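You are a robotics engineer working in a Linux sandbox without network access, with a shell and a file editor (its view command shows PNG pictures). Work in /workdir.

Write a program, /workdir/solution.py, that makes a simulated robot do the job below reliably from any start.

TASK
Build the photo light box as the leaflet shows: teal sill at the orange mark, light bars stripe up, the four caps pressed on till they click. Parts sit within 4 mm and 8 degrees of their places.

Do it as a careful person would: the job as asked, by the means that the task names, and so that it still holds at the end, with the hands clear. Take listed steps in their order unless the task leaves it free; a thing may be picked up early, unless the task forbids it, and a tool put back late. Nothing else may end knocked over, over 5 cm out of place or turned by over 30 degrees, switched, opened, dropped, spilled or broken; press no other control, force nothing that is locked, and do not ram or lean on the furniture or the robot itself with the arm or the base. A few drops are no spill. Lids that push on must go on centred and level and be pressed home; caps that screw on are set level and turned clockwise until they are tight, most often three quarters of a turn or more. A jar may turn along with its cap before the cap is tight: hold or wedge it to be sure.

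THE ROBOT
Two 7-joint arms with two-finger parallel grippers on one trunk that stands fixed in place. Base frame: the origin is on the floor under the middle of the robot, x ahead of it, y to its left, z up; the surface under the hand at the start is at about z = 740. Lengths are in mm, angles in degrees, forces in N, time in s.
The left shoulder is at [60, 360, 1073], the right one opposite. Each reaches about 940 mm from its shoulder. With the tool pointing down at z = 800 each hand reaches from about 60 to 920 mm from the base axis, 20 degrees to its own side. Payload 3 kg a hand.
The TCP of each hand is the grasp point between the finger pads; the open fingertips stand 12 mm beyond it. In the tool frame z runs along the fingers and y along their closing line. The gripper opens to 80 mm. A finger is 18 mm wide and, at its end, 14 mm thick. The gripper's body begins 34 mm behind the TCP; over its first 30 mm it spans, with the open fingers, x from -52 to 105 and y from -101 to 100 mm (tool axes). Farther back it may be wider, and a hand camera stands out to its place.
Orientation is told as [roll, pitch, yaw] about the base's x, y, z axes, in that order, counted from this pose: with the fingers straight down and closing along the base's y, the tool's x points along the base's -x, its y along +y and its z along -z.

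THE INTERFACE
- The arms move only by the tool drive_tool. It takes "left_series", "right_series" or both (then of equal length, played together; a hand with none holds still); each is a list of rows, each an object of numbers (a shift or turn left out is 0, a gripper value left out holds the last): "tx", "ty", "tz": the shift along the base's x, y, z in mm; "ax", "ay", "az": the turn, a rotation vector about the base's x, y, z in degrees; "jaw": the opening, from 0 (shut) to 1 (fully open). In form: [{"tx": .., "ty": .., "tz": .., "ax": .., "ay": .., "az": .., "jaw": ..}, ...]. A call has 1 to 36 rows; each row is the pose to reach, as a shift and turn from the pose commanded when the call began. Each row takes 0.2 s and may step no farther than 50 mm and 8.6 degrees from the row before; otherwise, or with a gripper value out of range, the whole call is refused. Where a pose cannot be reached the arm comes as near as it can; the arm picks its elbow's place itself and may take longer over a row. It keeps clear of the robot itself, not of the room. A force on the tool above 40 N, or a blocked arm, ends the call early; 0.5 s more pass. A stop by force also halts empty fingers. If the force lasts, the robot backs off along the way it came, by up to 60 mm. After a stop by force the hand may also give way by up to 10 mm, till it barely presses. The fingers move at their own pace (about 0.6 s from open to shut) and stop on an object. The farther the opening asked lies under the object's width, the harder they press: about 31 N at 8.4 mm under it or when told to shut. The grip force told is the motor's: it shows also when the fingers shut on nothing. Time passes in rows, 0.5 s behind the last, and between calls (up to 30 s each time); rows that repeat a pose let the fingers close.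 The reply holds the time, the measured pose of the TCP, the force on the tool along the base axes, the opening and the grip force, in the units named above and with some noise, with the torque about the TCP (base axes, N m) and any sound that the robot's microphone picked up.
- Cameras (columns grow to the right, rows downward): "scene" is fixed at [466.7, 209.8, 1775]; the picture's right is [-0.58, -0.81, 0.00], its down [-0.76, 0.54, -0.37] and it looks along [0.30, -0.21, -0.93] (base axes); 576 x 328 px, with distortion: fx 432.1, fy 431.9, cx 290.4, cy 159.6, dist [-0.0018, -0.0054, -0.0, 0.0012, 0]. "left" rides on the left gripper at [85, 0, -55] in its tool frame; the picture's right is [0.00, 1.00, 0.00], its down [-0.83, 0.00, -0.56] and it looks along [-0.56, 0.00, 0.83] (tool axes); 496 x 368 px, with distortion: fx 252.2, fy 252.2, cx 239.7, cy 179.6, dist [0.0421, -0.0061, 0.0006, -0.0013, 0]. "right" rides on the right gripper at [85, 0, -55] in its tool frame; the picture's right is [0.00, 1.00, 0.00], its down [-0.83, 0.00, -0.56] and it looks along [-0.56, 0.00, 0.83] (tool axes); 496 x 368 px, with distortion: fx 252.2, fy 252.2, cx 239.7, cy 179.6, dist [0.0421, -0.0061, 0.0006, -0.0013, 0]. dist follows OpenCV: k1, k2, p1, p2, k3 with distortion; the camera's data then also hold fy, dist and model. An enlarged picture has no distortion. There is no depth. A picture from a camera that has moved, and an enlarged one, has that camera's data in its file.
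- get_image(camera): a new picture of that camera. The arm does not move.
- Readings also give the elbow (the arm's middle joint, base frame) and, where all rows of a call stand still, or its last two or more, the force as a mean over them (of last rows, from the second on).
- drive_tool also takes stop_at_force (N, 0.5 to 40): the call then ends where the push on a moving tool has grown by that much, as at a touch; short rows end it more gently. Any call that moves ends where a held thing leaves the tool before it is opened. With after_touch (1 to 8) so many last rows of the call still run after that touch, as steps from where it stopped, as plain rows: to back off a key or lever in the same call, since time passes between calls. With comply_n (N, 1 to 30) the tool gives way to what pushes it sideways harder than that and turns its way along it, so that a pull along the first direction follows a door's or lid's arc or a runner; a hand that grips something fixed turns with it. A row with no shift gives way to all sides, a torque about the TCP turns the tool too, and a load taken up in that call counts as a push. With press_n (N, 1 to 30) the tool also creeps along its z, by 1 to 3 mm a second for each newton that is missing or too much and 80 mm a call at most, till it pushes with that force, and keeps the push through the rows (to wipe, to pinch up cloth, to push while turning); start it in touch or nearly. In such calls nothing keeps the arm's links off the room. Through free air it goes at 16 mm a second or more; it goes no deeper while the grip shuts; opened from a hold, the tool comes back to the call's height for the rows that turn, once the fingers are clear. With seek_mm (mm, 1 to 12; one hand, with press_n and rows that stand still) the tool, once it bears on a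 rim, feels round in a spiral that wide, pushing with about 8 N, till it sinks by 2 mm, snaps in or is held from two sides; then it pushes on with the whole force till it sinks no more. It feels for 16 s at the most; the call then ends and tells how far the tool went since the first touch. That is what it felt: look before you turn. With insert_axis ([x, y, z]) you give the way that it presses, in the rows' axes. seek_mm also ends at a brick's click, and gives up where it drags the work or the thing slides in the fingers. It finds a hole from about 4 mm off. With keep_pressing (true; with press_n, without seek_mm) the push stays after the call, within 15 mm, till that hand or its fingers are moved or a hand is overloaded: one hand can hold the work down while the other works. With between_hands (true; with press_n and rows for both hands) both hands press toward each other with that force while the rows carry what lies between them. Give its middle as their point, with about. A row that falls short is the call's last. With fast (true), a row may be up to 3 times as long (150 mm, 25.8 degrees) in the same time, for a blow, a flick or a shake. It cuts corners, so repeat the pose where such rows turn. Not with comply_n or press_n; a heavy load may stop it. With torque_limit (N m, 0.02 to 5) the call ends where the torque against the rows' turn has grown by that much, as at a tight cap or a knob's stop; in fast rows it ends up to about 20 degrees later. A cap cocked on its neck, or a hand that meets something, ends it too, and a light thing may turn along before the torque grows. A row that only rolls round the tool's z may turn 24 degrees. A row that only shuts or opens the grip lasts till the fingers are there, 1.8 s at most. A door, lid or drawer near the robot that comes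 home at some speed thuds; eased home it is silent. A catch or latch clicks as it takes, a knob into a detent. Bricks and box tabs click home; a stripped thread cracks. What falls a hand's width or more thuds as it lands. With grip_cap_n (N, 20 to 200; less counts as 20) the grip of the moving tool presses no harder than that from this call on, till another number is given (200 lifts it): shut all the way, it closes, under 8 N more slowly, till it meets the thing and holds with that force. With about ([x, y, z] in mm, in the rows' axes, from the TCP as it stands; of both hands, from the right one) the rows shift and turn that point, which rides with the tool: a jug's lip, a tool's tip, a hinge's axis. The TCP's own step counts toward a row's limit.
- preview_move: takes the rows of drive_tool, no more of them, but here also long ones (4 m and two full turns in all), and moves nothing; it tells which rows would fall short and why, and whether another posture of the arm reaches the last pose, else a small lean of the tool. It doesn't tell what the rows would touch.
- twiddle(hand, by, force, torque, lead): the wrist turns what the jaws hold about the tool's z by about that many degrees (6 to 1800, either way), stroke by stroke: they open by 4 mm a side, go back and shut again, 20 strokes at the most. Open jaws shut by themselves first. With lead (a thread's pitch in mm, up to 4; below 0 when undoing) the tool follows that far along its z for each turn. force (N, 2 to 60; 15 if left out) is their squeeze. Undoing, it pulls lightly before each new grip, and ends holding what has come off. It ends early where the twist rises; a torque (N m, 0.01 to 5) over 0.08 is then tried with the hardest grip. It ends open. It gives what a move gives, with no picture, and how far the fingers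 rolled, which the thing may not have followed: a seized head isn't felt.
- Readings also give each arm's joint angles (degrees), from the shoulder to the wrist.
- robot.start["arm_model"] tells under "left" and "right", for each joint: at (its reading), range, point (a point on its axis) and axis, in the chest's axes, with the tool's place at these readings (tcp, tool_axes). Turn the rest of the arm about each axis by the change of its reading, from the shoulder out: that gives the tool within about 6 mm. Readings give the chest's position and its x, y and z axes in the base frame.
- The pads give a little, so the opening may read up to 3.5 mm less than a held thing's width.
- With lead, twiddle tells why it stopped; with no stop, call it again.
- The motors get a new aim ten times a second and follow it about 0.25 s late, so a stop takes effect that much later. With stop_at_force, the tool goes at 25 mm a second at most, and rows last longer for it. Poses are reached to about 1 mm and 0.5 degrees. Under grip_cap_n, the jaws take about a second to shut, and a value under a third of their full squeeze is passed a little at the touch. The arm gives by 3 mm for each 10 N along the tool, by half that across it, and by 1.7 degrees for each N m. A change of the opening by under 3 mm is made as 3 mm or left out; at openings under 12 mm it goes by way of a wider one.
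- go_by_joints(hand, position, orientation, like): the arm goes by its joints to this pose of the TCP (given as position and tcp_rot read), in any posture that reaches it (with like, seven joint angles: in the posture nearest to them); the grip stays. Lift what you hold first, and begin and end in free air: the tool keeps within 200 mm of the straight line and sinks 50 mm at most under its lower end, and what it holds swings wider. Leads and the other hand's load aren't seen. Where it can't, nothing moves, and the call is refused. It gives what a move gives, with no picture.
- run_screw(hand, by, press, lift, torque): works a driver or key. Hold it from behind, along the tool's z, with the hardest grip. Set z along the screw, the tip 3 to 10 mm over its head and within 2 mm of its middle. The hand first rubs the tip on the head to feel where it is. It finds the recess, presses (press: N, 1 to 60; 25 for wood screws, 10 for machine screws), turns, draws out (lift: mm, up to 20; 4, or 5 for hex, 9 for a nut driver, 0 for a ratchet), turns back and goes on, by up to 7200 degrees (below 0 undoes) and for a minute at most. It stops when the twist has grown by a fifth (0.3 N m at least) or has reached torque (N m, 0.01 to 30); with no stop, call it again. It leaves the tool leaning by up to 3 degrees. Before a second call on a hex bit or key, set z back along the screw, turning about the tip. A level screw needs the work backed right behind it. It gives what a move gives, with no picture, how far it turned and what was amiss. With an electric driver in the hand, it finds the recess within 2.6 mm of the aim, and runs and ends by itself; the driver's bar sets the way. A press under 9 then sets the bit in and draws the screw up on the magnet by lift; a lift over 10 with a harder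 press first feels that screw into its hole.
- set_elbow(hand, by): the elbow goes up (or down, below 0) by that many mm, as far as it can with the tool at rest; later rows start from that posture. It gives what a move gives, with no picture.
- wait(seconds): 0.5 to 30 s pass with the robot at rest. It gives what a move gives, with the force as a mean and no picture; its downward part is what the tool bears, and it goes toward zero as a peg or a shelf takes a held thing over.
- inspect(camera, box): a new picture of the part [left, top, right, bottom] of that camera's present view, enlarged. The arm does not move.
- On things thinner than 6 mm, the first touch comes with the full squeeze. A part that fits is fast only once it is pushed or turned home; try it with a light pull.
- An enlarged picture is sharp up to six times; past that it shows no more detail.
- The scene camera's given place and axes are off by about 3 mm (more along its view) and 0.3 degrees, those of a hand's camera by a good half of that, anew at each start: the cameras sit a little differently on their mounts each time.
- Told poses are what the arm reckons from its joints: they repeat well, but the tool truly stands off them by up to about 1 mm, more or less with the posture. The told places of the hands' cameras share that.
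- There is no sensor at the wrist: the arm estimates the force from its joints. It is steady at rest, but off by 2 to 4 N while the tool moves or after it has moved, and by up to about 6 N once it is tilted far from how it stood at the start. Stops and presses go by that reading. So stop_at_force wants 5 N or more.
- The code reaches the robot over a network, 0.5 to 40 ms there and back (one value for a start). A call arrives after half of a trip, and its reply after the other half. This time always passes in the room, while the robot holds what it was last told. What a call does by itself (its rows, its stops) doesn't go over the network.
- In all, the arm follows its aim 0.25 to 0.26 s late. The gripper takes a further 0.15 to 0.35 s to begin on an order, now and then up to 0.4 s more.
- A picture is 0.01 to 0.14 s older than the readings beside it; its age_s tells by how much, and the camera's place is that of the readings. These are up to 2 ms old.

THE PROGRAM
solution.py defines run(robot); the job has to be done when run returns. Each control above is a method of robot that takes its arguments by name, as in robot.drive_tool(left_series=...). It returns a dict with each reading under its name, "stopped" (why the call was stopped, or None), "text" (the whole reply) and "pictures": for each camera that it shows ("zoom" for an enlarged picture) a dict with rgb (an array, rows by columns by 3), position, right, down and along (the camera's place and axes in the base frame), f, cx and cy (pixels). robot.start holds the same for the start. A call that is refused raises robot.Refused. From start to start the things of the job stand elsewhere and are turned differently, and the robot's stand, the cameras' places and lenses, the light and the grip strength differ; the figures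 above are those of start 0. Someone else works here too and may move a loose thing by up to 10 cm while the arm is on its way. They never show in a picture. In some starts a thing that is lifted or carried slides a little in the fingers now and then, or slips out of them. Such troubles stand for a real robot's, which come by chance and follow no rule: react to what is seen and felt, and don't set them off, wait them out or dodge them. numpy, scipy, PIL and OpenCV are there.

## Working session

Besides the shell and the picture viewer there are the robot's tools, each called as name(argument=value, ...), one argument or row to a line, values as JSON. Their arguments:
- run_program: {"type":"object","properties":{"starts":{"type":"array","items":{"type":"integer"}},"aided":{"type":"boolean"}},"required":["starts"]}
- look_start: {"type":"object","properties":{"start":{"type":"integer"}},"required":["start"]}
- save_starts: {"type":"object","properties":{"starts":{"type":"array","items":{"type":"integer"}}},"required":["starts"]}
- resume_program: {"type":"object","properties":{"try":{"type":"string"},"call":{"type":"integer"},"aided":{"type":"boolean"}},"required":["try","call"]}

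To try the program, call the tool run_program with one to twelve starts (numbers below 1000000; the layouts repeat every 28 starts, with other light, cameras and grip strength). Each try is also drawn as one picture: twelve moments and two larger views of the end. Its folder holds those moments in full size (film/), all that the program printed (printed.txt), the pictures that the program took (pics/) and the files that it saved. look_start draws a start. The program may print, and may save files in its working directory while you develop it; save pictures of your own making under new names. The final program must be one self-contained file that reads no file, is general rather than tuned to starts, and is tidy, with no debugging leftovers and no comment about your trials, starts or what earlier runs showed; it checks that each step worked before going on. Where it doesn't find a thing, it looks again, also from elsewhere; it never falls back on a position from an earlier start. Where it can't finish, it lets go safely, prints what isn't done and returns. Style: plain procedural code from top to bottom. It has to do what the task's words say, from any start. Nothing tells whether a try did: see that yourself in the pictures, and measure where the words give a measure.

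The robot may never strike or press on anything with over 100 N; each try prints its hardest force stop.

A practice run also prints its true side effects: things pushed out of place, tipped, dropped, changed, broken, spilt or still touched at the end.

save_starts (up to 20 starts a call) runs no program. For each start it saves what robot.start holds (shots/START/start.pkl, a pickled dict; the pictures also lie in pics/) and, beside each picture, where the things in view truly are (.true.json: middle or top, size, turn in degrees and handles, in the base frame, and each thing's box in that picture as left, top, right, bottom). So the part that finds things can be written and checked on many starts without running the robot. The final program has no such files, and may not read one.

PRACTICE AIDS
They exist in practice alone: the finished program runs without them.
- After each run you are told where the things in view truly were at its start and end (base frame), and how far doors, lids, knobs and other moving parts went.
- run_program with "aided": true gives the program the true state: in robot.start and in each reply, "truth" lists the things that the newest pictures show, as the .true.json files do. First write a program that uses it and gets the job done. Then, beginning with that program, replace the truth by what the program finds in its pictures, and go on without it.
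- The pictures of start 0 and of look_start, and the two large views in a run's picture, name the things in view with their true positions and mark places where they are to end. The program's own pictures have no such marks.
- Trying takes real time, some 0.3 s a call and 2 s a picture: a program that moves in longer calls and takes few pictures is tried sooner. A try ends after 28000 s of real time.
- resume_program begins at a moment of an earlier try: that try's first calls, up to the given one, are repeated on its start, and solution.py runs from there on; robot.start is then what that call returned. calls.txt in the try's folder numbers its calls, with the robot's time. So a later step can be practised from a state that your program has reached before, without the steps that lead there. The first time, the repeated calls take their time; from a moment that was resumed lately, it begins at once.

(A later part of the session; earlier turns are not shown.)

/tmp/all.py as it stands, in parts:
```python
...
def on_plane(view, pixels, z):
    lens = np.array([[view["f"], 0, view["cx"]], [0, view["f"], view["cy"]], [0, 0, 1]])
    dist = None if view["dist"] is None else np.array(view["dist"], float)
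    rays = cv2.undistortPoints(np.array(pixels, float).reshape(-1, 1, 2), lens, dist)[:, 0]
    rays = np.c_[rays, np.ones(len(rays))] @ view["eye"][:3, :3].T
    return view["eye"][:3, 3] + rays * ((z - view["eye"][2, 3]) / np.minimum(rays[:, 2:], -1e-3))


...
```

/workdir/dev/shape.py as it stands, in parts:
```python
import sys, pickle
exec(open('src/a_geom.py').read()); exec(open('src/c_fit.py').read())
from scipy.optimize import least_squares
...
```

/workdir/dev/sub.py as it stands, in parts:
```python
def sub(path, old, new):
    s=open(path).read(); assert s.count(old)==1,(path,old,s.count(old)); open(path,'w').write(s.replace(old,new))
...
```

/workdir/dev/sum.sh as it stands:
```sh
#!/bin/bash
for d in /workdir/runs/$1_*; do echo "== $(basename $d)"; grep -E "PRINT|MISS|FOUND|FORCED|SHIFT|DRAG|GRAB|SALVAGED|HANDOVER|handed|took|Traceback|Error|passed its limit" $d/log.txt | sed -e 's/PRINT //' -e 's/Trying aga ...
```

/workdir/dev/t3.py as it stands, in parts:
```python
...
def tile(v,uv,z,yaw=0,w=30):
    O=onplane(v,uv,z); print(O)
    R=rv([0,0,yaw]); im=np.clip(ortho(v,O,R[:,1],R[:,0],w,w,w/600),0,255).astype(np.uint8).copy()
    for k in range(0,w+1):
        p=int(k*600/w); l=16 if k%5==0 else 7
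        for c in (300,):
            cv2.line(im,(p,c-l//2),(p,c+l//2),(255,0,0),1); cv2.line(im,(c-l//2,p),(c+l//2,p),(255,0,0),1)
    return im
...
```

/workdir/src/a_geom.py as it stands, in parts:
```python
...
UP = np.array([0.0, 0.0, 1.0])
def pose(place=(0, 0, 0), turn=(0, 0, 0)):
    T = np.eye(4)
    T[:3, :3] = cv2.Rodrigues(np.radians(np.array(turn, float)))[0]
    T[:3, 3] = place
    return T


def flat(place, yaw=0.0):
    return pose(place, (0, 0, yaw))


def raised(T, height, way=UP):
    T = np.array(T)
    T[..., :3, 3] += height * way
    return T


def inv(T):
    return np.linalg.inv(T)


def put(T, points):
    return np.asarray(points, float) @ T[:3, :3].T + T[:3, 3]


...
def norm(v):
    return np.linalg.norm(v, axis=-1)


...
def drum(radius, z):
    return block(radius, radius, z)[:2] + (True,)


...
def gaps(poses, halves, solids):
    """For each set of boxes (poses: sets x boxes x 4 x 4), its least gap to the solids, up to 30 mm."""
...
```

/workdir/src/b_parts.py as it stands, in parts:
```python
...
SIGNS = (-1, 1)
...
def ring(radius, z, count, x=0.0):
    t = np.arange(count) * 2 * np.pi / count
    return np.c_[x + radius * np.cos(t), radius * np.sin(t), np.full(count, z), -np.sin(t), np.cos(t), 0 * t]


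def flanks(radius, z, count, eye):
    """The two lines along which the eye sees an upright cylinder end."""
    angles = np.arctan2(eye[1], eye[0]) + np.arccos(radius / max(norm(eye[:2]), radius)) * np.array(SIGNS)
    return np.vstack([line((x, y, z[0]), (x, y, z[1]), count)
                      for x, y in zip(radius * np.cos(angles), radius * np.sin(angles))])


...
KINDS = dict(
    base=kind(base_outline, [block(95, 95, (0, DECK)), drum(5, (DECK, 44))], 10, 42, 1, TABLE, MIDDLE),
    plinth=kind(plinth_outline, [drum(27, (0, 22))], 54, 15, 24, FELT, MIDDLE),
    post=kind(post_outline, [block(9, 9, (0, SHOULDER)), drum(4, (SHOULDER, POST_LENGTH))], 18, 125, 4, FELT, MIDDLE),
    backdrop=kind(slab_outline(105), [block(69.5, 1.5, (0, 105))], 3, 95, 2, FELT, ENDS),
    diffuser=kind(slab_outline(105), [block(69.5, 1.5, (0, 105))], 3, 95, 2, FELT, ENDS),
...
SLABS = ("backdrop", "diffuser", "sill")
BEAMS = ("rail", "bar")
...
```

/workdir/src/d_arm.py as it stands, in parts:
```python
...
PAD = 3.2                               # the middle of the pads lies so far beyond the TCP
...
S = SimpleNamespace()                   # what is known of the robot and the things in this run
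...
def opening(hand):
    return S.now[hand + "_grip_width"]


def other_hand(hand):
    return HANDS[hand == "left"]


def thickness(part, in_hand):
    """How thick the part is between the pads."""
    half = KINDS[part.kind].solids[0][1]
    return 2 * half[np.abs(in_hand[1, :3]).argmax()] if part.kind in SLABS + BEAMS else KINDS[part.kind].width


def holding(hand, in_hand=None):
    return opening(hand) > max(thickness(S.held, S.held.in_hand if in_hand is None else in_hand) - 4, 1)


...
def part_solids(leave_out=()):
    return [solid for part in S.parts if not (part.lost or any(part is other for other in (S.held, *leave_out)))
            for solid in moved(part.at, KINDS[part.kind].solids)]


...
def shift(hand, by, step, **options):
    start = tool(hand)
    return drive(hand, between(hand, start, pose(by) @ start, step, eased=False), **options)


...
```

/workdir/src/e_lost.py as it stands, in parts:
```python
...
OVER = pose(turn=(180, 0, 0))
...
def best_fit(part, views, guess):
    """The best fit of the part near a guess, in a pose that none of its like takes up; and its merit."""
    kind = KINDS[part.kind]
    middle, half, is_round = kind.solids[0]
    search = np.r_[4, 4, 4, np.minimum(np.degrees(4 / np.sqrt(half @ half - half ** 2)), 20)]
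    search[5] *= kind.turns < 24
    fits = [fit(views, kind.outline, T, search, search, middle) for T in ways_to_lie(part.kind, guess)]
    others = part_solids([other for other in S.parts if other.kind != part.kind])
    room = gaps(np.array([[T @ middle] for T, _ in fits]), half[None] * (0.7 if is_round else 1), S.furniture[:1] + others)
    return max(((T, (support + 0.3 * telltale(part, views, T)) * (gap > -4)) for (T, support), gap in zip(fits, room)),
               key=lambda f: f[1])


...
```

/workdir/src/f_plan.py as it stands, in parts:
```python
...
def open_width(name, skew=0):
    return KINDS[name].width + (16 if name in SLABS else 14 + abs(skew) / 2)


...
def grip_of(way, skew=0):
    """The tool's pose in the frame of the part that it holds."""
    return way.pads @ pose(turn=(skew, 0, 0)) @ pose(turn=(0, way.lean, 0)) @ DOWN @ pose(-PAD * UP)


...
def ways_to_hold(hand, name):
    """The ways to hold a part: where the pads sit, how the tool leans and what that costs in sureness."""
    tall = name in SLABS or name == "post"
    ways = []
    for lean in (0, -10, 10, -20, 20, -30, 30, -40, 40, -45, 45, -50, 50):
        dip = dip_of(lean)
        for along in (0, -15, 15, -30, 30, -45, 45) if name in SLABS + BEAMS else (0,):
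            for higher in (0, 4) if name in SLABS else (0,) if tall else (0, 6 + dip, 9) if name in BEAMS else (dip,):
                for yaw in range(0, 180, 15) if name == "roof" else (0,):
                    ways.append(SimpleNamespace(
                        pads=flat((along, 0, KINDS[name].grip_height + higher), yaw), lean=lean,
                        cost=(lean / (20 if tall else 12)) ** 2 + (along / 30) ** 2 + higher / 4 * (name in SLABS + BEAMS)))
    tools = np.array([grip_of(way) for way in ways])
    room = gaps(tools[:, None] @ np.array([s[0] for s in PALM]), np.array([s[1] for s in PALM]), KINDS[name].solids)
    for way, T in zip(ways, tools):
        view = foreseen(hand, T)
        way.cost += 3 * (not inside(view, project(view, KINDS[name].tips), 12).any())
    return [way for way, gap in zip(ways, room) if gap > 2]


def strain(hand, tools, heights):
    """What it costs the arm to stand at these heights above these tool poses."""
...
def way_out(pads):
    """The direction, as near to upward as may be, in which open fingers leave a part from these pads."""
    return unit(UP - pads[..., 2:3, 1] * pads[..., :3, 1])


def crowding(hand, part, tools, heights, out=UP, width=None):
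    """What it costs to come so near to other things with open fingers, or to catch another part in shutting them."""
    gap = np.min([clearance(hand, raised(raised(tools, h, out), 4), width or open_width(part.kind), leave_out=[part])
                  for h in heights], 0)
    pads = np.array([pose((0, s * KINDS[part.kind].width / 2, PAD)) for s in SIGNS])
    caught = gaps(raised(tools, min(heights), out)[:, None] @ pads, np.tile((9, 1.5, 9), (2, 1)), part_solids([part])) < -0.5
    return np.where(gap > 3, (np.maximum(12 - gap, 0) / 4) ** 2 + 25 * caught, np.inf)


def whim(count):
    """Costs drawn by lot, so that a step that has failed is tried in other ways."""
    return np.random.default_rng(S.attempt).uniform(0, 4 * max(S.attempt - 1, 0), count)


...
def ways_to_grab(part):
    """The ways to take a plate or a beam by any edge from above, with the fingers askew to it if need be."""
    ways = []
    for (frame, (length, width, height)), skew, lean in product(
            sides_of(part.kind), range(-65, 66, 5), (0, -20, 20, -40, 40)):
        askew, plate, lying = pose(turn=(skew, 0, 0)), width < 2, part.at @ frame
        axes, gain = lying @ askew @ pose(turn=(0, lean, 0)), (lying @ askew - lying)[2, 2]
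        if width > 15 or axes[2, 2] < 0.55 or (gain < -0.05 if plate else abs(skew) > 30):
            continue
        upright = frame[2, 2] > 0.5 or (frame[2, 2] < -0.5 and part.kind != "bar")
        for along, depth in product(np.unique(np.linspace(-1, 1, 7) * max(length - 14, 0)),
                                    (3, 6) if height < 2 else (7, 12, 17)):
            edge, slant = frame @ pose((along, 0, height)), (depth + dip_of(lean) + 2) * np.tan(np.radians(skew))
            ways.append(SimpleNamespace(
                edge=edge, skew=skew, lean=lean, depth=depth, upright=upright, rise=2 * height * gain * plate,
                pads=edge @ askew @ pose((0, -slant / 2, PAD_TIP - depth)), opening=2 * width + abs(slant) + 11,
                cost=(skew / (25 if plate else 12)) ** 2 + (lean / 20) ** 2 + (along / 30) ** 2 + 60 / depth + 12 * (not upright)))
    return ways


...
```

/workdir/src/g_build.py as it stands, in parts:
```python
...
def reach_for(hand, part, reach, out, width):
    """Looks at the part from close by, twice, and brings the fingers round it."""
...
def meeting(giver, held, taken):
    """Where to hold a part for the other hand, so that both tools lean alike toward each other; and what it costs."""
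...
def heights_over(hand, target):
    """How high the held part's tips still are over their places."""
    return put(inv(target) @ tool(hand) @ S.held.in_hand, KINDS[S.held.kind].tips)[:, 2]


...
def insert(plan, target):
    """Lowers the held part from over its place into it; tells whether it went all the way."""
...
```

```bash
cd /workdir && cat > src/a_doc.py <<'E'
"""Builds the photo light box in the order of its leaflet.

The hands' cameras first find the base, its orange mark and the two trays. Then, part by part: a hand and a grip
are chosen, the part is measured from close by and taken, measured again between the fingers, lowered into its
place under a force limit and checked by sight. Caps are pressed till they click. A part that has been moved or
has slipped out is looked for, stood up again if need be, and put in afresh.

Lengths are in mm, angles in degrees, forces in N.
"""

E
awk 'length>120{print FILENAME":"FNR":"$0}' src/*.py
```

```text
src/b_parts.py:104:    return np.vstack([ring(24, 22, 48), ring(26, 22, 48), ring(27, 0, 48), flanks(27, (1, 20), 6, eye)]), [drum(26.8, (0, 21))]
src/c_fit.py:57:    return dict(view=view, rows=rows, pixels=pixels, along=along, across=along[:, ::-1] * (-1, 1), motion=motion, scale=scale)
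src/d_arm.py:245:        if norm(error[:, :2]).max() < tolerance * (1 + attempt / 8) and abs(error[:, 2].mean()) < 1 and norm(turn) < 0.7:
src/e_lost.py:89:        odds = (odds.ravel().astype(float) + 1e-6) * (norm(on_plane(view, pixels, heights.mean()) - near) < 2 * radius + 200)
src/e_lost.py:129:        poses += [level, level @ OVER] + [level @ flat((0, 0, 0), yaw) @ pose(turn=(0, 90, 0)) for yaw in range(0, 360, 45)]
src/e_lost.py:162:    room = gaps(np.array([[T @ middle] for T, _ in fits]), half[None] * (0.7 if is_round else 1), S.furniture[:1] + others)
src/f_plan.py:38:                        cost=(lean / (20 if tall else 12)) ** 2 + (along / 30) ** 2 + higher / 4 * (name in SLABS + BEAMS)))
src/f_plan.py:68:    caught = gaps(raised(tools, min(heights), out)[:, None] @ pads, np.tile((9, 1.5, 9), (2, 1)), part_solids([part])) < -0.5
src/f_plan.py:83:    base = np.tile([skew ** 2 / max(1.5 * max(skews), 1) for _, skew in options], len(ways)) + strain(hand, tools, heights)
src/f_plan.py:106:    return SimpleNamespace(action=fetch, cost=cost[best], hand=hand, part=part, way=ways[best], pick_turn=picks[best][0],
src/f_plan.py:157:        slanted(along, s * lean, back, 30 + abs(lean - 90) / 5, (-s * 90,), [flat((0, 0, 0), 90 + s * 90) @ grip_of(tipping)])
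src/f_plan.py:201:                cost=(skew / (25 if plate else 12)) ** 2 + (lean / 20) ** 2 + (along / 30) ** 2 + 60 / depth + 12 * (not upright)))
src/f_plan.py:217:            cost = costs[index] + crowding(hand, part, tools[[index]], (0, 25), way_out(part.at @ way.pads), way.opening)[0]
src/f_plan.py:219:                best = SimpleNamespace(action=salvage, cost=cost, hand=hand, part=part, way=way, place=None, spot=part.at,
src/f_plan.py:246:    leans = [(0, 0, 0)] + [put(flat((0, 0, 0), way), (lean, 0, 0)) for lean in (18, 36, 52) for way in range(0, 360, 45)]
src/g_build.py:117:    if opening(hand) > thickness(part, part.in_hand) + 6 or not holding(hand) or shift(hand, 30 * UP, 4, stop_at_force=25):
src/g_build.py:125:    reach_for(hand, part, grip_of(plan.way, plan.skew), way_out(part.at @ plan.way.pads), open_width(part.kind, plan.skew))
src/g_build.py:249:    costs = [meeting(hand, inv(part.in_hand), end)[1] + meeting(other_hand(hand), end, grip)[1] for end, grip in options]
src/g_build.py:449:    return heights_over(hand, target).mean() < plan.fall + (15 if name in SLABS else dict(post=18, roof=2.5).get(name, 4))
src/g_build.py:460:        if support > 0.38 and norm(put(inv(part.at) @ at, KINDS[part.kind].tips) - KINDS[part.kind].tips).max() < 4 + 3 * again:
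```

```bash
cd /workdir && cp -r src dev/src_bak4 && python3 - <<'E'
import sys; sys.path.insert(0,'dev')
from sub import *
sub('src/b_parts.py',"""    return np.vstack([ring(24, 22, 48), ring(26, 22, 48), ring(27, 0, 48), flanks(27, (1, 20), 6, eye)]), [drum(26.8, (0, 21))]
""","""    rows = [ring(24, 22, 48), ring(26, 22, 48), ring(27, 0, 48), flanks(27, (1, 20), 6, eye)]
    return np.vstack(rows), [drum(26.8, (0, 21))]
""")
sub('src/c_fit.py',"""across=along[:, ::-1] * (-1, 1), motion=motion, scale=scale)""","""across=along[:, ::-1] * (-1, 1), motion=motion,
                scale=scale)""")
sub('src/d_arm.py',"""        if norm(error[:, :2]).max() < tolerance * (1 + attempt / 8) and abs(error[:, 2].mean()) < 1 and norm(turn) < 0.7:
""","""        level = norm(error[:, :2]).max() < tolerance * (1 + attempt / 8)
        if level and abs(error[:, 2].mean()) < 1 and norm(turn) < 0.7:
""")
sub('src/e_lost.py',"""        odds = (odds.ravel().astype(float) + 1e-6) * (norm(on_plane(view, pixels, heights.mean()) - near) < 2 * radius + 200)
""","""        within = norm(on_plane(view, pixels, heights.mean()) - near) < 2 * radius + 200
        odds = (odds.ravel().astype(float) + 1e-6) * within
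""")
sub('src/e_lost.py',"""        poses += [level, level @ OVER] + [level @ flat((0, 0, 0), yaw) @ pose(turn=(0, 90, 0)) for yaw in range(0, 360, 45)]
""","""        poses += [level, level @ OVER] + [level @ spun(yaw) @ pose(turn=(0, 90, 0)) for yaw in range(0, 360, 45)]
""")
sub('src/e_lost.py',"""    others = part_solids([other for other in S.parts if other.kind != part.kind])
    room = gaps(np.array([[T @ middle] for T, _ in fits]), half[None] * (0.7 if is_round else 1), S.furniture[:1] + others)
""","""    others = S.furniture[:1] + part_solids([other for other in S.parts if other.kind != part.kind])
    room = gaps(np.array([[T @ middle] for T, _ in fits]), half[None] * (0.7 if is_round else 1), others)
""")
sub('src/f_plan.py',"""                    ways.append(SimpleNamespace(
                        pads=flat((along, 0, KINDS[name].grip_height + higher), yaw), lean=lean,
                        cost=(lean / (20 if tall else 12)) ** 2 + (along / 30) ** 2 + higher / 4 * (name in SLABS + BEAMS)))
""","""                    cost = (lean / (20 if tall else 12)) ** 2 + (along / 30) ** 2 + higher / 4 * (name in SLABS + BEAMS)
                    pads = flat((along, 0, KINDS[name].grip_height + higher), yaw)
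                    ways.append(SimpleNamespace(pads=pads, lean=lean, cost=cost))
""")
sub('src/f_plan.py',"""    pads = np.array([pose((0, s * KINDS[part.kind].width / 2, PAD)) for s in SIGNS])
    caught = gaps(raised(tools, min(heights), out)[:, None] @ pads, np.tile((9, 1.5, 9), (2, 1)), part_solids([part])) < -0.5
""","""    pads = raised(tools, min(heights), out)[:, None] @ [pose((0, s * KINDS[part.kind].width / 2, PAD)) for s in SIGNS]
    caught = gaps(pads, np.tile((9, 1.5, 9), (2, 1)), part_solids([part])) < -0.5
""")
sub('src/f_plan.py',"""    base = np.tile([skew ** 2 / max(1.5 * max(skews), 1) for _, skew in options], len(ways)) + strain(hand, tools, heights)
    base += whim(len(tools))
    base += (tools[:, 2, 1] / 0.15) ** 2 * (turns == 24)
""","""    base = np.tile([skew ** 2 / max(1.5 * max(skews), 1) for _, skew in options], len(ways))
    base += strain(hand, tools, heights) + whim(len(tools)) + (tools[:, 2, 1] / 0.15) ** 2 * (turns == 24)
""")
sub('src/f_plan.py',"""way=ways[best], pick_turn=picks[best][0],
                           skew=picks[best][1], place=place @ places[best][0], fall=places[best][2], tries=0)""","""way=ways[best], tries=0,
                           pick_turn=picks[best][0], skew=picks[best][1], place=place @ places[best][0],
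                           fall=places[best][2])""")
sub('src/f_plan.py',"""                cost=(skew / (25 if plate else 12)) ** 2 + (lean / 20) ** 2 + (along / 30) ** 2 + 60 / depth + 12 * (not upright)))
""","""                cost=cost + (along / 30) ** 2 + 60 / depth))
""")
sub('src/f_plan.py',"""        for along, depth in product(np.unique(""","""        cost = (skew / (25 if plate else 12)) ** 2 + (lean / 20) ** 2 + 12 * (not upright)
        for along, depth in product(np.unique(""")
sub('src/f_plan.py',"""            cost = costs[index] + crowding(hand, part, tools[[index]], (0, 25), way_out(part.at @ way.pads), way.opening)[0]
""","""            out = way_out(part.at @ way.pads)
            cost = costs[index] + crowding(hand, part, tools[[index]], (0, 25), out, way.opening)[0]
""")
sub('src/f_plan.py',"""way=way, place=None, spot=part.at,
                                       then=then)""","""way=way, place=None,
                                       spot=part.at, then=then)""")
sub('src/g_build.py',"""    if opening(hand) > thickness(part, part.in_hand) + 6 or not holding(hand) or shift(hand, 30 * UP, 4, stop_at_force=25):
""","""    gripped = holding(hand) and opening(hand) <= thickness(part, part.in_hand) + 6
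    if not gripped or shift(hand, 30 * UP, 4, stop_at_force=25):
""")
sub('src/g_build.py',"""    reach_for(hand, part, grip_of(plan.way, plan.skew), way_out(part.at @ plan.way.pads), open_width(part.kind, plan.skew))
""","""    out = way_out(part.at @ plan.way.pads)
    reach_for(hand, part, grip_of(plan.way, plan.skew), out, open_width(part.kind, plan.skew))
""")
sub('src/g_build.py',"""    costs = [meeting(hand, inv(part.in_hand), end)[1] + meeting(other_hand(hand), end, grip)[1] for end, grip in options]
""","""    costs = [meeting(hand, inv(part.in_hand), end)[1] + meeting(other_hand(hand), end, grip)[1]
             for end, grip in options]
""")
sub('src/g_build.py',"""    return heights_over(hand, target).mean() < plan.fall + (15 if name in SLABS else dict(post=18, roof=2.5).get(name, 4))
""","""    may_fall = 15 if name in SLABS else dict(post=18, roof=2.5).get(name, 4)
    return heights_over(hand, target).mean() < plan.fall + may_fall
""")
sub('src/g_build.py',"""        if support > 0.38 and norm(put(inv(part.at) @ at, KINDS[part.kind].tips) - KINDS[part.kind].tips).max() < 4 + 3 * again:
""","""        off = norm(put(at, KINDS[part.kind].tips) - put(part.at, KINDS[part.kind].tips)).max()
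        if support > 0.38 and off < 4 + 3 * again:
""")
sub('src/a_geom.py',"""def raised(T, height""","""def spun(yaw):
    return flat((0, 0, 0), yaw)


def raised(T, height""")
import glob,re
for f in glob.glob('src/*.py'):
    s=open(f).read(); t=s.replace("flat((0, 0, 0), ","spun(")
    if 'a_geom' in f: t=t.replace("    return spun(yaw)","    return flat((0, 0, 0), yaw)")
    open(f,'w').write(t)
E
awk 'length>120{print FILENAME":"FNR":"$0}' src/*.py; grep -n "spun" src/*.py | cut -c1-140 | head -40; dev/build.sh dev/hooks.py dev/x7.py
```

```text
src/a_geom.py:26:def spun(yaw):
src/b_parts.py:41:                      for T in (spun(yaw) for yaw in (0, 90, 180, 270))])
src/d_arm.py:141:    return [pose(c[:3], (c[3], c[4], 0)) @ spun(c[5]) @ DOWN for c in a + t[:, None] * (b - a)]
src/e_look.py:3:MOUNT = pose((85, 0, -55), (0, -33.82, 0)) @ spun(90)       # a hand's camera in the tool frame
src/e_look.py:173:            tilted = guess @ top @ pose(-2 * UP, put(spun(yaw), (TILTS[name], 0, 0))) @ inv(top)
src/e_look.py:195:        at = at if at[:2, 0] @ at[:2, 3] > 0 else at @ spun(180)
src/e_lost.py:130:        poses += [level, level @ OVER] + [level @ spun(yaw) @ pose(turn=(0, 90, 0)) for yaw in range(0, 360, 45)]
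src/e_lost.py:137:        poses = [T @ spun(yaw) for T in poses for yaw in (0, 45)]
src/f_plan.py:80:    options = [(spun(360 * k / turns), skew) for k in range(turns) for skew in skews]
src/f_plan.py:157:        slanted(along, s * lean, back, 30 + abs(lean - 90) / 5, (-s * 90,), [spun(90 + s * 90) @ grip_of(tipping)])
src/f_plan.py:248:    leans = [(0, 0, 0)] + [put(spun(way), (lean, 0, 0)) for lean in (18, 36, 52) for way in range(0, 360, 45)]
src/f_plan.py:249:    turns = np.array([pose(turn=lean) @ spun(yaw) @ DOWN for lean in leans for yaw in range(0, 360, 20)])
src/f_plan.py:271:    shifts = [put(spun(way), (length, 0, 0)) for length in (45, 80, 120) for way in range(0, 360, 20)]
src/g_build.py:286:        tools = np.array([loose("roof")[0].at @ spun(yaw) @ grip_of(way)
src/g_build.py:329:    facing = spun(heading(hand, S.base.at[:3, 3]) - yaw_of(S.base.at))
src/g_build.py:388:        return pose(off * (1, 1, 0)) @ S.base.at @ spun(np.mean([yaw_of(e) for e in errors])) @ place
built
```

run_program(
  starts=[120,121,122,123,124,125,126,127,128,129],
  aided=true,
)

```text
start 120: the program ran to its end; ended at 901 s after 630 calls; force stops 0; side effects: none; picture: runs/036_start120/film.png
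truly, at the start (base frame, mm): light box base middle [757.0, -50.0, 762.0], turned -85.0 degrees; show plinth middle [676.0, 154.0, 759.0], turned 60.0 degrees; grooved post middle [889.0, 131.0, 827.0], turned -96.0 degrees; grooved post middle [886.0, -199.0, 827.0], turned -87.0 degrees; grooved post middle [819.0, 138.0, 827.0], turned -96.0 degrees; grooved post middle [816.0, -202.0, 827.0], turned -87.0 degrees; backdrop panel middle [908.0, 297.0, 800.0], turned -96.0 degrees; diffuser panel middle [853.0, 303.0, 800.0], turned -96.0 degrees; diffuser panel middle [798.0, 308.0, 800.0], turned -96.0 degrees; front sill middle [746.0, 314.0, 762.0], turned -96.0 degrees; side rail middle [696.0, 298.0, 760.0], turned -96.0 degrees; light bar middle [683.0, -320.0, 761.0], turned -87.0 degrees; side rail middle [645.0, 303.0, 760.0], turned -96.0 degrees; light bar middle [631.0, -323.0, 761.0], turned -87.0 degrees; diffuser roof middle [850.0, -358.0, 761.0], turned -87.0 degrees; corner cap middle [752.0, -240.0, 755.0], turned 60.0 degrees
truly, at the end (base frame, mm): light box base middle [693.0, -8.0, 762.0], turned -88.0 degrees; show plinth middle [693.0, -8.0, 783.0], turned 67.0 degrees; grooved post middle [616.0, 65.0, 826.0], turned -88.0 degrees; grooved post middle [621.0, -85.0, 825.0], turned -88.0 degrees; grooved post middle [770.0, -80.0, 825.0], turned -88.0 degrees; backdrop panel middle [768.0, -6.0, 824.0], turned 92.0 degrees; diffuser panel middle [691.0, 67.0, 824.0], turned -178.0 degrees; diffuser panel middle [696.0, -83.0, 824.0], turned 2.0 degrees; front sill middle [618.0, -10.0, 786.0], turned 92.0 degrees; side rail middle [691.0, 68.0, 882.0], turned -178.0 degrees; light bar middle [768.0, -6.0, 891.0], turned -88.0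 degrees; side rail middle [695.0, -82.0, 882.0], turned 2.0 degrees; light bar middle [618.0, -11.0, 891.0], turned -88.0 degrees; diffuser roof middle [692.0, -7.0, 894.0], turned -88.0 degrees; corner cap middle [765.0, 70.0, 903.0], turned 77.0 degrees; corner cap middle [621.0, -85.0, 903.0], turned -63.0 degrees
628 The light box is built.

start 121: the program ran to its end; ended at 906 s after 640 calls; force stops 0; side effects: none; picture: runs/036_start121/film.png
truly, at the start (base frame, mm): light box base middle [758.0, -90.0, 762.0], turned 88.0 degrees; show plinth middle [591.0, 70.0, 757.0], turned 59.0 degrees; grooved post middle [879.0, 73.0, 827.0], turned -88.0 degrees; grooved post middle [846.0, -251.0, 827.0], turned -91.0 degrees; grooved post middle [809.0, 70.0, 827.0], turned -88.0 degrees; grooved post middle [776.0, -249.0, 827.0], turned -91.0 degrees; backdrop panel middle [875.0, 240.0, 800.0], turned -88.0 degrees; diffuser panel middle [820.0, 238.0, 800.0], turned -88.0 degrees; diffuser panel middle [765.0, 235.0, 800.0], turned -88.0 degrees; front sill middle [713.0, 233.0, 762.0], turned -88.0 degrees; side rail middle [665.0, 211.0, 760.0], turned -88.0 degrees; light bar middle [635.0, -357.0, 761.0], turned -91.0 degrees; side rail middle [613.0, 209.0, 760.0], turned -88.0 degrees; light bar middle [583.0, -356.0, 761.0], turned -91.0 degrees; diffuser roof middle [794.0, -485.0, 757.0], turned -85.0 degrees; corner cap middle [709.0, -291.0, 755.0], turned -91.0 degrees
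truly, at the end (base frame, mm): light box base middle [641.0, -83.0, 762.0], turned 80.0 degrees; show plinth middle [642.0, -83.0, 783.0], turned 34.0 degrees; grooved post middle [554.0, -144.0, 826.0], turned -101.0 degrees; grooved post middle [701.0, -170.0, 826.0], turned -100.0 degrees; grooved post middle [581.0, 4.0, 825.0], turned -100.0 degrees; backdrop panel middle [567.0, -69.0, 824.0], turned -101.0 degrees; diffuser panel middle [628.0, -157.0, 824.0], turned -10.0 degrees; diffuser panel middle [655.0, -10.0, 824.0], turned -10.0 degrees; front sill middle [715.0, -96.0, 786.0], turned 80.0 degrees; side rail middle [628.0, -157.0, 882.0], turned -10.0 degrees; light bar middle [568.0, -70.0, 891.0], turned -101.0 degrees; side rail middle [655.0, -9.0, 882.0], turned -10.0 degrees; light bar middle [714.0, -97.0, 891.0], turned -100.0 degrees; diffuser roof middle [641.0, -82.0, 894.0], turned -101.0 degrees; corner cap middle [554.0, -144.0, 903.0], turned -91.0 degrees; corner cap middle [581.0, 4.0, 903.0], turned -74.0 degrees
638 The light box is built.

start 122: the program ran to its end; ended at 1001 s after 688 calls; force stops 0; side effects: none; picture: runs/036_start122/film.png
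truly, at the start (base frame, mm): light box base middle [690.0, 19.0, 762.0], turned -94.0 degrees; show plinth middle [563.0, 235.0, 758.0], turned 74.0 degrees; grooved post middle [844.0, 193.0, 827.0], turned -96.0 degrees; grooved post middle [838.0, -160.0, 827.0], turned -87.0 degrees; grooved post middle [774.0, 201.0, 827.0], turned -96.0 degrees; grooved post middle [768.0, -163.0, 827.0], turned -87.0 degrees; backdrop panel middle [864.0, 359.0, 800.0], turned -96.0 degrees; diffuser panel middle [809.0, 365.0, 800.0], turned -96.0 degrees; diffuser panel middle [754.0, 371.0, 800.0], turned -96.0 degrees; front sill middle [702.0, 376.0, 762.0], turned -96.0 degrees; side rail middle [652.0, 361.0, 760.0], turned -96.0 degrees; light bar middle [636.0, -282.0, 761.0], turned -87.0 degrees; side rail middle [601.0, 366.0, 760.0], turned -96.0 degrees; light bar middle [584.0, -285.0, 761.0], turned -87.0 degrees; diffuser roof middle [803.0, -319.0, 761.0], turned -87.0 degrees; corner cap middle [703.0, -211.0, 755.0], turned -22.0 degrees
truly, at the end (base frame, mm): light box base middle [651.0, 2.0, 762.0], turned -94.0 degrees; show plinth middle [650.0, 2.0, 783.0], turned 36.0 degrees; grooved post middle [582.0, 83.0, 825.0], turned -94.0 degrees; grooved post middle [571.0, -67.0, 826.0], turned -94.0 degrees; grooved post middle [731.0, 71.0, 825.0], turned -94.0 degrees; grooved post middle [720.0, -78.0, 826.0], turned -94.0 degrees; backdrop panel middle [726.0, -3.0, 824.0], turned 86.0 degrees; diffuser panel middle [646.0, -72.0, 824.0], turned 175.0 degrees; diffuser panel middle [657.0, 77.0, 824.0], turned 176.0 degrees; front sill middle [576.0, 9.0, 786.0], turned 86.0 degrees; side rail middle [645.0, -72.0, 882.0], turned 176.0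 degrees; light bar middle [576.0, 7.0, 891.0], turned -94.0 degrees; side rail middle [657.0, 77.0, 882.0], turned 176.0 degrees; light bar middle [725.0, -4.0, 891.0], turned -94.0 degrees; diffuser roof middle [651.0, 3.0, 894.0], turned -94.0 degrees; corner cap middle [720.0, -78.0, 903.0], turned -25.0 degrees
158 Trying again: the post slipped out of the fingers.
686 The light box is built.

start 123: the program ran to its end; ended at 991 s after 694 calls; force stops 0; side effects: none; picture: runs/036_start123/film.png
truly, at the start (base frame, mm): light box base middle [753.0, -151.0, 762.0], turned -92.0 degrees; show plinth middle [575.0, 65.0, 757.0], turned 37.0 degrees; grooved post middle [862.0, 34.0, 827.0], turned -94.0 degrees; grooved post middle [861.0, -305.0, 827.0], turned -90.0 degrees; grooved post middle [792.0, 39.0, 827.0], turned -94.0 degrees; grooved post middle [791.0, -305.0, 827.0], turned -90.0 degrees; backdrop panel middle [877.0, 200.0, 800.0], turned -94.0 degrees; diffuser panel middle [822.0, 204.0, 800.0], turned -94.0 degrees; diffuser panel middle [767.0, 209.0, 800.0], turned -94.0 degrees; front sill middle [715.0, 213.0, 762.0], turned -94.0 degrees; side rail middle [666.0, 195.0, 760.0], turned -94.0 degrees; light bar middle [653.0, -418.0, 761.0], turned -90.0 degrees; side rail middle [614.0, 200.0, 760.0], turned -94.0 degrees; light bar middle [601.0, -418.0, 761.0], turned -90.0 degrees; diffuser roof middle [818.0, -462.0, 761.0], turned -90.0 degrees; corner cap middle [708.0, -318.0, 755.0], turned -90.0 degrees
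truly, at the end (base frame, mm): light box base middle [658.0, -94.0, 762.0], turned -88.0 degrees; show plinth middle [658.0, -95.0, 783.0], turned -11.0 degrees; grooved post middle [581.0, -22.0, 825.0], turned -88.0 degrees; grooved post middle [586.0, -172.0, 825.0], turned -178.0 degrees; grooved post middle [736.0, -166.0, 825.0], turned -88.0 degrees; backdrop panel middle [734.0, -92.0, 824.0], turned -88.0 degrees; diffuser panel middle [656.0, -20.0, 824.0], turned 2.0 degrees; diffuser panel middle [662.0, -170.0, 824.0], turned 2.0 degrees; front sill middle [583.0, -98.0, 786.0], turned -88.0 degrees; side rail middle [655.0, -19.0, 882.0], turned 2.0 degrees; light bar middle [583.0, -97.0, 891.0], turned 92.0 degrees; side rail middle [661.0, -169.0, 882.0], turned -178.0 degrees; light bar middle [733.0, -91.0, 891.0], turned 92.0 degrees; diffuser roof middle [658.0, -95.0, 894.0], turned -87.0 degrees; corner cap middle [586.0, -172.0, 903.0], turned -13.0 degrees; corner cap middle [581.0, -22.0, 903.0], turned -148.0 degrees
590 Trying again: the cap is not where it was.
692 The light box is built.

start 124: the program ran to its end; ended at 899 s after 632 calls; force stops 0; side effects: none; picture: runs/036_start124/film.png
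truly, at the start (base frame, mm): light box base middle [749.0, 10.0, 762.0], turned -87.0 degrees; show plinth middle [650.0, 228.0, 759.0], turned 52.0 degrees; grooved post middle [840.0, 195.0, 827.0], turned -99.0 degrees; grooved post middle [842.0, -159.0, 827.0], turned -86.0 degrees; grooved post middle [771.0, 206.0, 827.0], turned -99.0 degrees; grooved post middle [772.0, -164.0, 827.0], turned -86.0 degrees; backdrop panel middle [868.0, 360.0, 800.0], turned -99.0 degrees; diffuser panel middle [813.0, 368.0, 800.0], turned -99.0 degrees; diffuser panel middle [759.0, 377.0, 800.0], turned -99.0 degrees; front sill middle [707.0, 385.0, 762.0], turned -99.0 degrees; side rail middle [657.0, 371.0, 760.0], turned -99.0 degrees; light bar middle [641.0, -284.0, 761.0], turned -86.0 degrees; side rail middle [605.0, 379.0, 760.0], turned -99.0 degrees; light bar middle [589.0, -288.0, 761.0], turned -86.0 degrees; diffuser roof middle [809.0, -319.0, 761.0], turned -86.0 degrees; corner cap middle [792.0, -200.0, 755.0], turned 19.0 degrees
truly, at the end (base frame, mm): light box base middle [651.0, 1.0, 762.0], turned -84.0 degrees; show plinth middle [651.0, 0.0, 783.0], turned 46.0 degrees; grooved post middle [585.0, -82.0, 826.0], turned -174.0 degrees; grooved post middle [568.0, 67.0, 826.0], turned -84.0 degrees; grooved post middle [734.0, -65.0, 825.0], turned -84.0 degrees; backdrop panel middle [725.0, 9.0, 824.0], turned 96.0 degrees; diffuser panel middle [643.0, 76.0, 824.0], turned -174.0 degrees; diffuser panel middle [660.0, -74.0, 824.0], turned -174.0 degrees; front sill middle [576.0, -7.0, 786.0], turned 96.0 degrees; side rail middle [643.0, 75.0, 882.0], turned -173.0 degrees; light bar middle [576.0, -7.0, 891.0], turned -83.0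 degrees; side rail middle [659.0, -74.0, 882.0], turned -174.0 degrees; light bar middle [725.0, 9.0, 891.0], turned -83.0 degrees; diffuser roof middle [651.0, 0.0, 894.0], turned -83.0 degrees; corner cap middle [568.0, 67.0, 903.0], turned 129.0 degrees; corner cap middle [734.0, -65.0, 903.0], turned -75.0 degrees
630 The light box is built.

start 125: the program ran to its end; ended at 1634 s after 949 calls; force stops 0; side effects: none; picture: runs/036_start125/film.png
truly, at the start (base frame, mm): light box base middle [689.0, -89.0, 762.0], turned -97.0 degrees; show plinth middle [719.0, 116.0, 759.0], turned -158.0 degrees; grooved post middle [849.0, 67.0, 827.0], turned -90.0 degrees; grooved post middle [832.0, -265.0, 827.0], turned -88.0 degrees; grooved post middle [779.0, 67.0, 827.0], turned -90.0 degrees; grooved post middle [762.0, -267.0, 827.0], turned -88.0 degrees; backdrop panel middle [851.0, 234.0, 800.0], turned -90.0 degrees; diffuser panel middle [796.0, 234.0, 800.0], turned -90.0 degrees; diffuser panel middle [741.0, 234.0, 800.0], turned -90.0 degrees; front sill middle [689.0, 234.0, 762.0], turned -90.0 degrees; side rail middle [641.0, 213.0, 760.0], turned -90.0 degrees; light bar middle [628.0, -384.0, 761.0], turned -88.0 degrees; side rail middle [589.0, 213.0, 760.0], turned -90.0 degrees; light bar middle [576.0, -386.0, 761.0], turned -88.0 degrees; diffuser roof middle [795.0, -423.0, 761.0], turned -88.0 degrees; corner cap middle [714.0, -277.0, 755.0], turned -159.0 degrees
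truly, at the end (base frame, mm): light box base middle [640.0, -80.0, 762.0], turned -100.0 degrees; show plinth middle [640.0, -80.0, 783.0], turned 152.0 degrees; grooved post middle [700.0, -166.0, 826.0], turned -100.0 degrees; grooved post middle [579.0, 7.0, 825.0], turned -100.0 degrees; grooved post middle [726.0, -18.0, 825.0], turned -10.0 degrees; backdrop panel middle [714.0, -92.0, 824.0], turned -100.0 degrees; diffuser panel middle [627.0, -153.0, 824.0], turned -10.0 degrees; diffuser panel middle [653.0, -5.0, 824.0], turned -10.0 degrees; front sill middle [566.0, -66.0, 786.0], turned -100.0 degrees; side rail middle [627.0, -154.0, 882.0], turned -10.0 degrees; light bar middle [713.0, -92.0, 891.0], turned 80.0 degrees; side rail middle [653.0, -6.0, 882.0], turned -10.0 degrees; light bar middle [566.0, -67.0, 891.0], turned -100.0 degrees; diffuser roof middle [640.0, -78.0, 894.0], turned -100.0 degrees; corner cap middle [553.0, -140.0, 903.0], turned -168.0 degrees; corner cap middle [726.0, -18.0, 903.0], turned 155.0 degrees
212 Trying again: the backdrop slipped out of the fingers.
458 Trying again: the bar slipped out of the fingers.
529 Trying again: the bar is not where it was.
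570 Trying again: the bar is not where it was.
947 The light box is built.

start 126: the program ran to its end; ended at 951 s after 662 calls; force stops 0; side effects: none; picture: runs/036_start126/film.png
truly, at the start (base frame, mm): light box base middle [717.0, -42.0, 762.0], turned -82.0 degrees; show plinth middle [678.0, 171.0, 759.0], turned 21.0 degrees; grooved post middle [842.0, 144.0, 827.0], turned -97.0 degrees; grooved post middle [834.0, -207.0, 827.0], turned -85.0 degrees; grooved post middle [773.0, 153.0, 827.0], turned -97.0 degrees; grooved post middle [764.0, -212.0, 827.0], turned -85.0 degrees; backdrop panel middle [865.0, 310.0, 800.0], turned -97.0 degrees; diffuser panel middle [810.0, 317.0, 800.0], turned -97.0 degrees; diffuser panel middle [756.0, 323.0, 800.0], turned -97.0 degrees; front sill middle [704.0, 330.0, 762.0], turned -97.0 degrees; side rail middle [654.0, 315.0, 760.0], turned -97.0 degrees; light bar middle [636.0, -336.0, 761.0], turned -85.0 degrees; side rail middle [602.0, 321.0, 760.0], turned -97.0 degrees; light bar middle [584.0, -340.0, 761.0], turned -85.0 degrees; diffuser roof middle [804.0, -367.0, 761.0], turned -85.0 degrees; corner cap middle [675.0, -222.0, 755.0], turned -91.0 degrees
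truly, at the end (base frame, mm): light box base middle [649.0, -1.0, 762.0], turned -83.0 degrees; show plinth middle [649.0, -1.0, 783.0], turned -20.0 degrees; grooved post middle [566.0, 65.0, 826.0], turned -83.0 degrees; grooved post middle [584.0, -84.0, 825.0], turned -83.0 degrees; grooved post middle [732.0, -66.0, 825.0], turned -83.0 degrees; backdrop panel middle [724.0, 9.0, 824.0], turned 97.0 degrees; diffuser panel middle [640.0, 74.0, 824.0], turned -173.0 degrees; diffuser panel middle [659.0, -75.0, 824.0], turned -173.0 degrees; front sill middle [574.0, -10.0, 786.0], turned 97.0 degrees; side rail middle [640.0, 73.0, 882.0], turned -173.0 degrees; light bar middle [575.0, -10.0, 891.0], turned 97.0 degrees; side rail middle [658.0, -75.0, 882.0], turned -173.0 degrees; light bar middle [723.0, 8.0, 891.0], turned 97.0 degrees; diffuser roof middle [648.0, -1.0, 894.0], turned -83.0 degrees; corner cap middle [714.0, 83.0, 903.0], turned -131.0 degrees; corner cap middle [566.0, 65.0, 903.0], turned 160.0 degrees
79 Trying again: the plinth is not where it was.
659 The light box is built.

start 127: the program ran to its end; ended at 1053 s after 726 calls; force stops 0; side effects: none; picture: runs/036_start127/film.png
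truly, at the start (base frame, mm): light box base middle [714.0, -84.0, 762.0], turned -83.0 degrees; show plinth middle [725.0, 87.0, 759.0], turned 84.0 degrees; grooved post middle [850.0, 76.0, 827.0], turned -95.0 degrees; grooved post middle [855.0, -248.0, 827.0], turned -90.0 degrees; grooved post middle [781.0, 82.0, 827.0], turned -95.0 degrees; grooved post middle [785.0, -248.0, 827.0], turned -90.0 degrees; backdrop panel middle [868.0, 242.0, 800.0], turned -95.0 degrees; diffuser panel middle [814.0, 247.0, 800.0], turned -95.0 degrees; diffuser panel middle [759.0, 252.0, 800.0], turned -95.0 degrees; front sill middle [707.0, 257.0, 762.0], turned -95.0 degrees; side rail middle [657.0, 241.0, 760.0], turned -95.0 degrees; light bar middle [647.0, -360.0, 761.0], turned -90.0 degrees; side rail middle [605.0, 246.0, 760.0], turned -95.0 degrees; light bar middle [595.0, -360.0, 761.0], turned -90.0 degrees; diffuser roof middle [812.0, -405.0, 761.0], turned -90.0 degrees; corner cap middle [729.0, -292.0, 755.0], turned -57.0 degrees
truly, at the end (base frame, mm): light box base middle [655.0, -66.0, 762.0], turned -80.0 degrees; show plinth middle [655.0, -66.0, 783.0], turned 75.0 degrees; grooved post middle [569.0, -5.0, 826.0], turned -170.0 degrees; grooved post middle [595.0, -153.0, 825.0], turned -80.0 degrees; grooved post middle [743.0, -127.0, 825.0], turned -80.0 degrees; backdrop panel middle [730.0, -53.0, 824.0], turned -80.0 degrees; diffuser panel middle [669.0, -140.0, 824.0], turned 10.0 degrees; diffuser panel middle [643.0, 8.0, 824.0], turned 10.0 degrees; front sill middle [582.0, -80.0, 786.0], turned -80.0 degrees; side rail middle [642.0, 8.0, 882.0], turned 11.0 degrees; light bar middle [582.0, -80.0, 891.0], turned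 100.0 degrees; side rail middle [669.0, -140.0, 882.0], turned 10.0 degrees; light bar middle [729.0, -53.0, 891.0], turned -80.0 degrees; diffuser roof middle [656.0, -65.0, 894.0], turned -79.0 degrees; corner cap middle [716.0, 21.0, 903.0], turned -96.0 degrees; corner cap middle [595.0, -153.0, 903.0], turned 52.0 degrees
390 Trying again: the rail slipped out of the fingers.
496 Trying again: the bar slipped out of the fingers.
724 The light box is built.

start 128: the program ran to its end; ended at 901 s after 640 calls; force stops 0; side effects: none; picture: runs/036_start128/film.png
truly, at the start (base frame, mm): light box base middle [744.0, -142.0, 762.0], turned -100.0 degrees; show plinth middle [703.0, 56.0, 759.0], turned -97.0 degrees; grooved post middle [850.0, 27.0, 827.0], turned -97.0 degrees; grooved post middle [855.0, -298.0, 827.0], turned -90.0 degrees; grooved post middle [781.0, 35.0, 827.0], turned -97.0 degrees; grooved post middle [785.0, -298.0, 827.0], turned -90.0 degrees; backdrop panel middle [872.0, 192.0, 800.0], turned -97.0 degrees; diffuser panel middle [817.0, 199.0, 800.0], turned -97.0 degrees; diffuser panel middle [763.0, 205.0, 800.0], turned -97.0 degrees; front sill middle [711.0, 211.0, 762.0], turned -97.0 degrees; side rail middle [661.0, 196.0, 760.0], turned -97.0 degrees; light bar middle [647.0, -410.0, 761.0], turned -90.0 degrees; side rail middle [609.0, 202.0, 760.0], turned -97.0 degrees; light bar middle [595.0, -410.0, 761.0], turned -90.0 degrees; diffuser roof middle [812.0, -455.0, 761.0], turned -90.0 degrees; corner cap middle [746.0, -321.0, 755.0], turned -61.0 degrees
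truly, at the end (base frame, mm): light box base middle [648.0, -93.0, 762.0], turned -100.0 degrees; show plinth middle [648.0, -93.0, 783.0], turned -106.0 degrees; grooved post middle [561.0, -154.0, 826.0], turned -100.0 degrees; grooved post middle [709.0, -180.0, 826.0], turned -100.0 degrees; grooved post middle [588.0, -6.0, 826.0], turned -100.0 degrees; grooved post middle [735.0, -32.0, 825.0], turned -10.0 degrees; backdrop panel middle [722.0, -106.0, 824.0], turned -100.0 degrees; diffuser panel middle [635.0, -167.0, 824.0], turned -10.0 degrees; diffuser panel middle [662.0, -19.0, 824.0], turned -10.0 degrees; front sill middle [575.0, -80.0, 786.0], turned -100.0 degrees; side rail middle [635.0, -167.0, 882.0], turned -10.0 degrees; light bar middle [574.0, -80.0, 891.0], turned 80.0 degrees; side rail middle [662.0, -19.0, 882.0], turned -10.0 degrees; light bar middle [722.0, -106.0, 891.0], turned 80.0 degrees; diffuser roof middle [648.0, -92.0, 894.0], turned -100.0 degrees; corner cap middle [561.0, -154.0, 903.0], turned -37.0 degrees
638 The light box is built.

start 129: the program ran to its end; ended at 894 s after 633 calls; force stops 0; side effects: none; picture: runs/036_start129/film.png
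truly, at the start (base frame, mm): light box base middle [672.0, -95.0, 762.0], turned 99.0 degrees; show plinth middle [568.0, 94.0, 758.0], turned 155.0 degrees; grooved post middle [852.0, 74.0, 827.0], turned -92.0 degrees; grooved post middle [848.0, -265.0, 827.0], turned -87.0 degrees; grooved post middle [782.0, 76.0, 827.0], turned -92.0 degrees; grooved post middle [778.0, -268.0, 827.0], turned -87.0 degrees; backdrop panel middle [860.0, 241.0, 800.0], turned -92.0 degrees; diffuser panel middle [805.0, 243.0, 800.0], turned -92.0 degrees; diffuser panel middle [750.0, 244.0, 800.0], turned -92.0 degrees; front sill middle [698.0, 246.0, 762.0], turned -92.0 degrees; side rail middle [649.0, 227.0, 760.0], turned -92.0 degrees; light bar middle [647.0, -388.0, 761.0], turned -87.0 degrees; side rail middle [597.0, 228.0, 760.0], turned -92.0 degrees; light bar middle [595.0, -391.0, 761.0], turned -87.0 degrees; diffuser roof middle [804.0, -469.0, 758.0], turned -85.0 degrees; corner cap middle [696.0, -285.0, 755.0], turned -87.0 degrees
truly, at the end (base frame, mm): light box base middle [648.0, -71.0, 762.0], turned 95.0 degrees; show plinth middle [648.0, -71.0, 783.0], turned 161.0 degrees; grooved post middle [566.0, -3.0, 825.0], turned -85.0 degrees; grooved post middle [580.0, -153.0, 825.0], turned -175.0 degrees; grooved post middle [730.0, -138.0, 825.0], turned -85.0 degrees; backdrop panel middle [574.0, -78.0, 824.0], turned -85.0 degrees; diffuser panel middle [656.0, -145.0, 824.0], turned 5.0 degrees; diffuser panel middle [642.0, 4.0, 824.0], turned 5.0 degrees; front sill middle [723.0, -63.0, 786.0], turned -85.0 degrees; side rail middle [641.0, 4.0, 882.0], turned 5.0 degrees; light bar middle [573.0, -78.0, 891.0], turned 95.0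 degrees; side rail middle [654.0, -146.0, 882.0], turned 5.0 degrees; light bar middle [722.0, -63.0, 891.0], turned 95.0 degrees; diffuser roof middle [649.0, -71.0, 894.0], turned -84.0 degrees; corner cap middle [580.0, -153.0, 903.0], turned -67.0 degrees; corner cap middle [730.0, -138.0, 903.0], turned -64.0 degrees
69 Trying again: the base is not where it was.
630 The light box is built.
```

```bash
cd /workdir && for d in runs/036_*; do echo -n "$(basename $d): snaps $(grep -c -iE 'TEXT.*(snap|click)' $d/log.txt) thud $(grep -c -iE 'TEXT.*thud' $d/log.txt) MISS $(grep -c MISS $d/log.txt); "; done; echo; grep -h TEXT runs/036_*/log.txt | sed 's/TEXT [0-9]* //' | sed 's/[0-9.]\+/N/g' | sort | uniq -c; dev/sum.sh 036 | grep -v "is built"; ls runs/036_start120 | grep -v "^fit\|^state"
```

```text
036_start120: snaps 4 thud 0 MISS 0; 036_start121: snaps 4 thud 0 MISS 0; 036_start122: snaps 4 thud 0 MISS 0; 036_start123: snaps 4 thud 0 MISS 0; 036_start124: snaps 4 thud 0 MISS 0; 036_start125: snaps 4 thud 0 MISS 0; 036_start126: snaps 4 thud 0 MISS 0; 036_start127: snaps 4 thud 1 MISS 0; 036_start128: snaps 4 thud 0 MISS 0; 036_start129: snaps 4 thud 0 MISS 0; 
     40   heard: snap
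      1   heard: thud
== 036_start120
== 036_start121
  choose took 5s
== 036_start122
FOUND post [843.48 194.98 827.16] tilt 0 98s ('err', ([-0.52,  1.98,  0.16]), 0)
== 036_start123
the cap is not where it was.
FOUND cap [ 653.65 -327.85  756.05] tilt 1 61s ('err', ([  66.65, -155.85, -146.95]), 0)
== 036_start124
  choose took 7s
== 036_start125
FOUND backdrop [824.47 303.57 798.11] tilt 41 20s ('err', ([ 0.47, -0.43,  1.11]), 41)
  choose took 5s
FOUND bar [ 608.96 -384.34  756.52] tilt 178 204s ('err', ([-1.04, -0.34, -0.48]), 156)
the bar is not where it was.
FOUND bar [ 634.06 -383.91  761.36] tilt 0 65s ('err', ([0.06, 0.09, 0.36]), 0)
the bar is not where it was.
FOUND bar [ 650.61 -382.2   757.17] tilt 22 68s ('err', ([-0.39, -0.2 ,  0.17]), 23)
  choose took 6s
GRAB bar right cost 22 skew 10 lean 0 depth 7 rise 0 upright True open 35 tooltilt 12 edge [ 652.47 -382.    761.81] call 603
SALVAGED 612
FOUND bar [681.25 126.06 753.45] tilt 1 69s ('err', ([1.25, 0.06, 0.45]), 0)
GRAB bar right cost 21 skew 0 lean 0 depth 12 rise 0 upright False open 33 tooltilt 2 edge [ 608.79 -384.44  761.52] call 681
HANDOVER right 692
  handed 10.0
HANDOVER left 705
  handed 21.5
SALVAGED 718
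FOUND bar [681.   125.94 753.68] tilt 1 71s ('err', ([ 1.  , -0.06,  0.68]), 0)
== 036_start126
the plinth is not where it was.
FOUND plinth [730.12 206.09 759.62] tilt 0 55s ('err', ([0.12, 0.09, 0.62]), 0)
== 036_start127
FOUND rail [657.22 239.27 760.11] tilt 1 42s ('err', ([0.22, 0.27, 0.11]), 0)
FOUND bar [ 651.35 -358.76  761.11] tilt 0 124s ('err', ([0.35, 0.24, 0.11]), 0)
== 036_start128
== 036_start129
the base is not where it was.
  choose took 7s
calls.txt
film
film.png
joints.txt
log.txt
pics
printed.txt
solution.py
truth.txt
```

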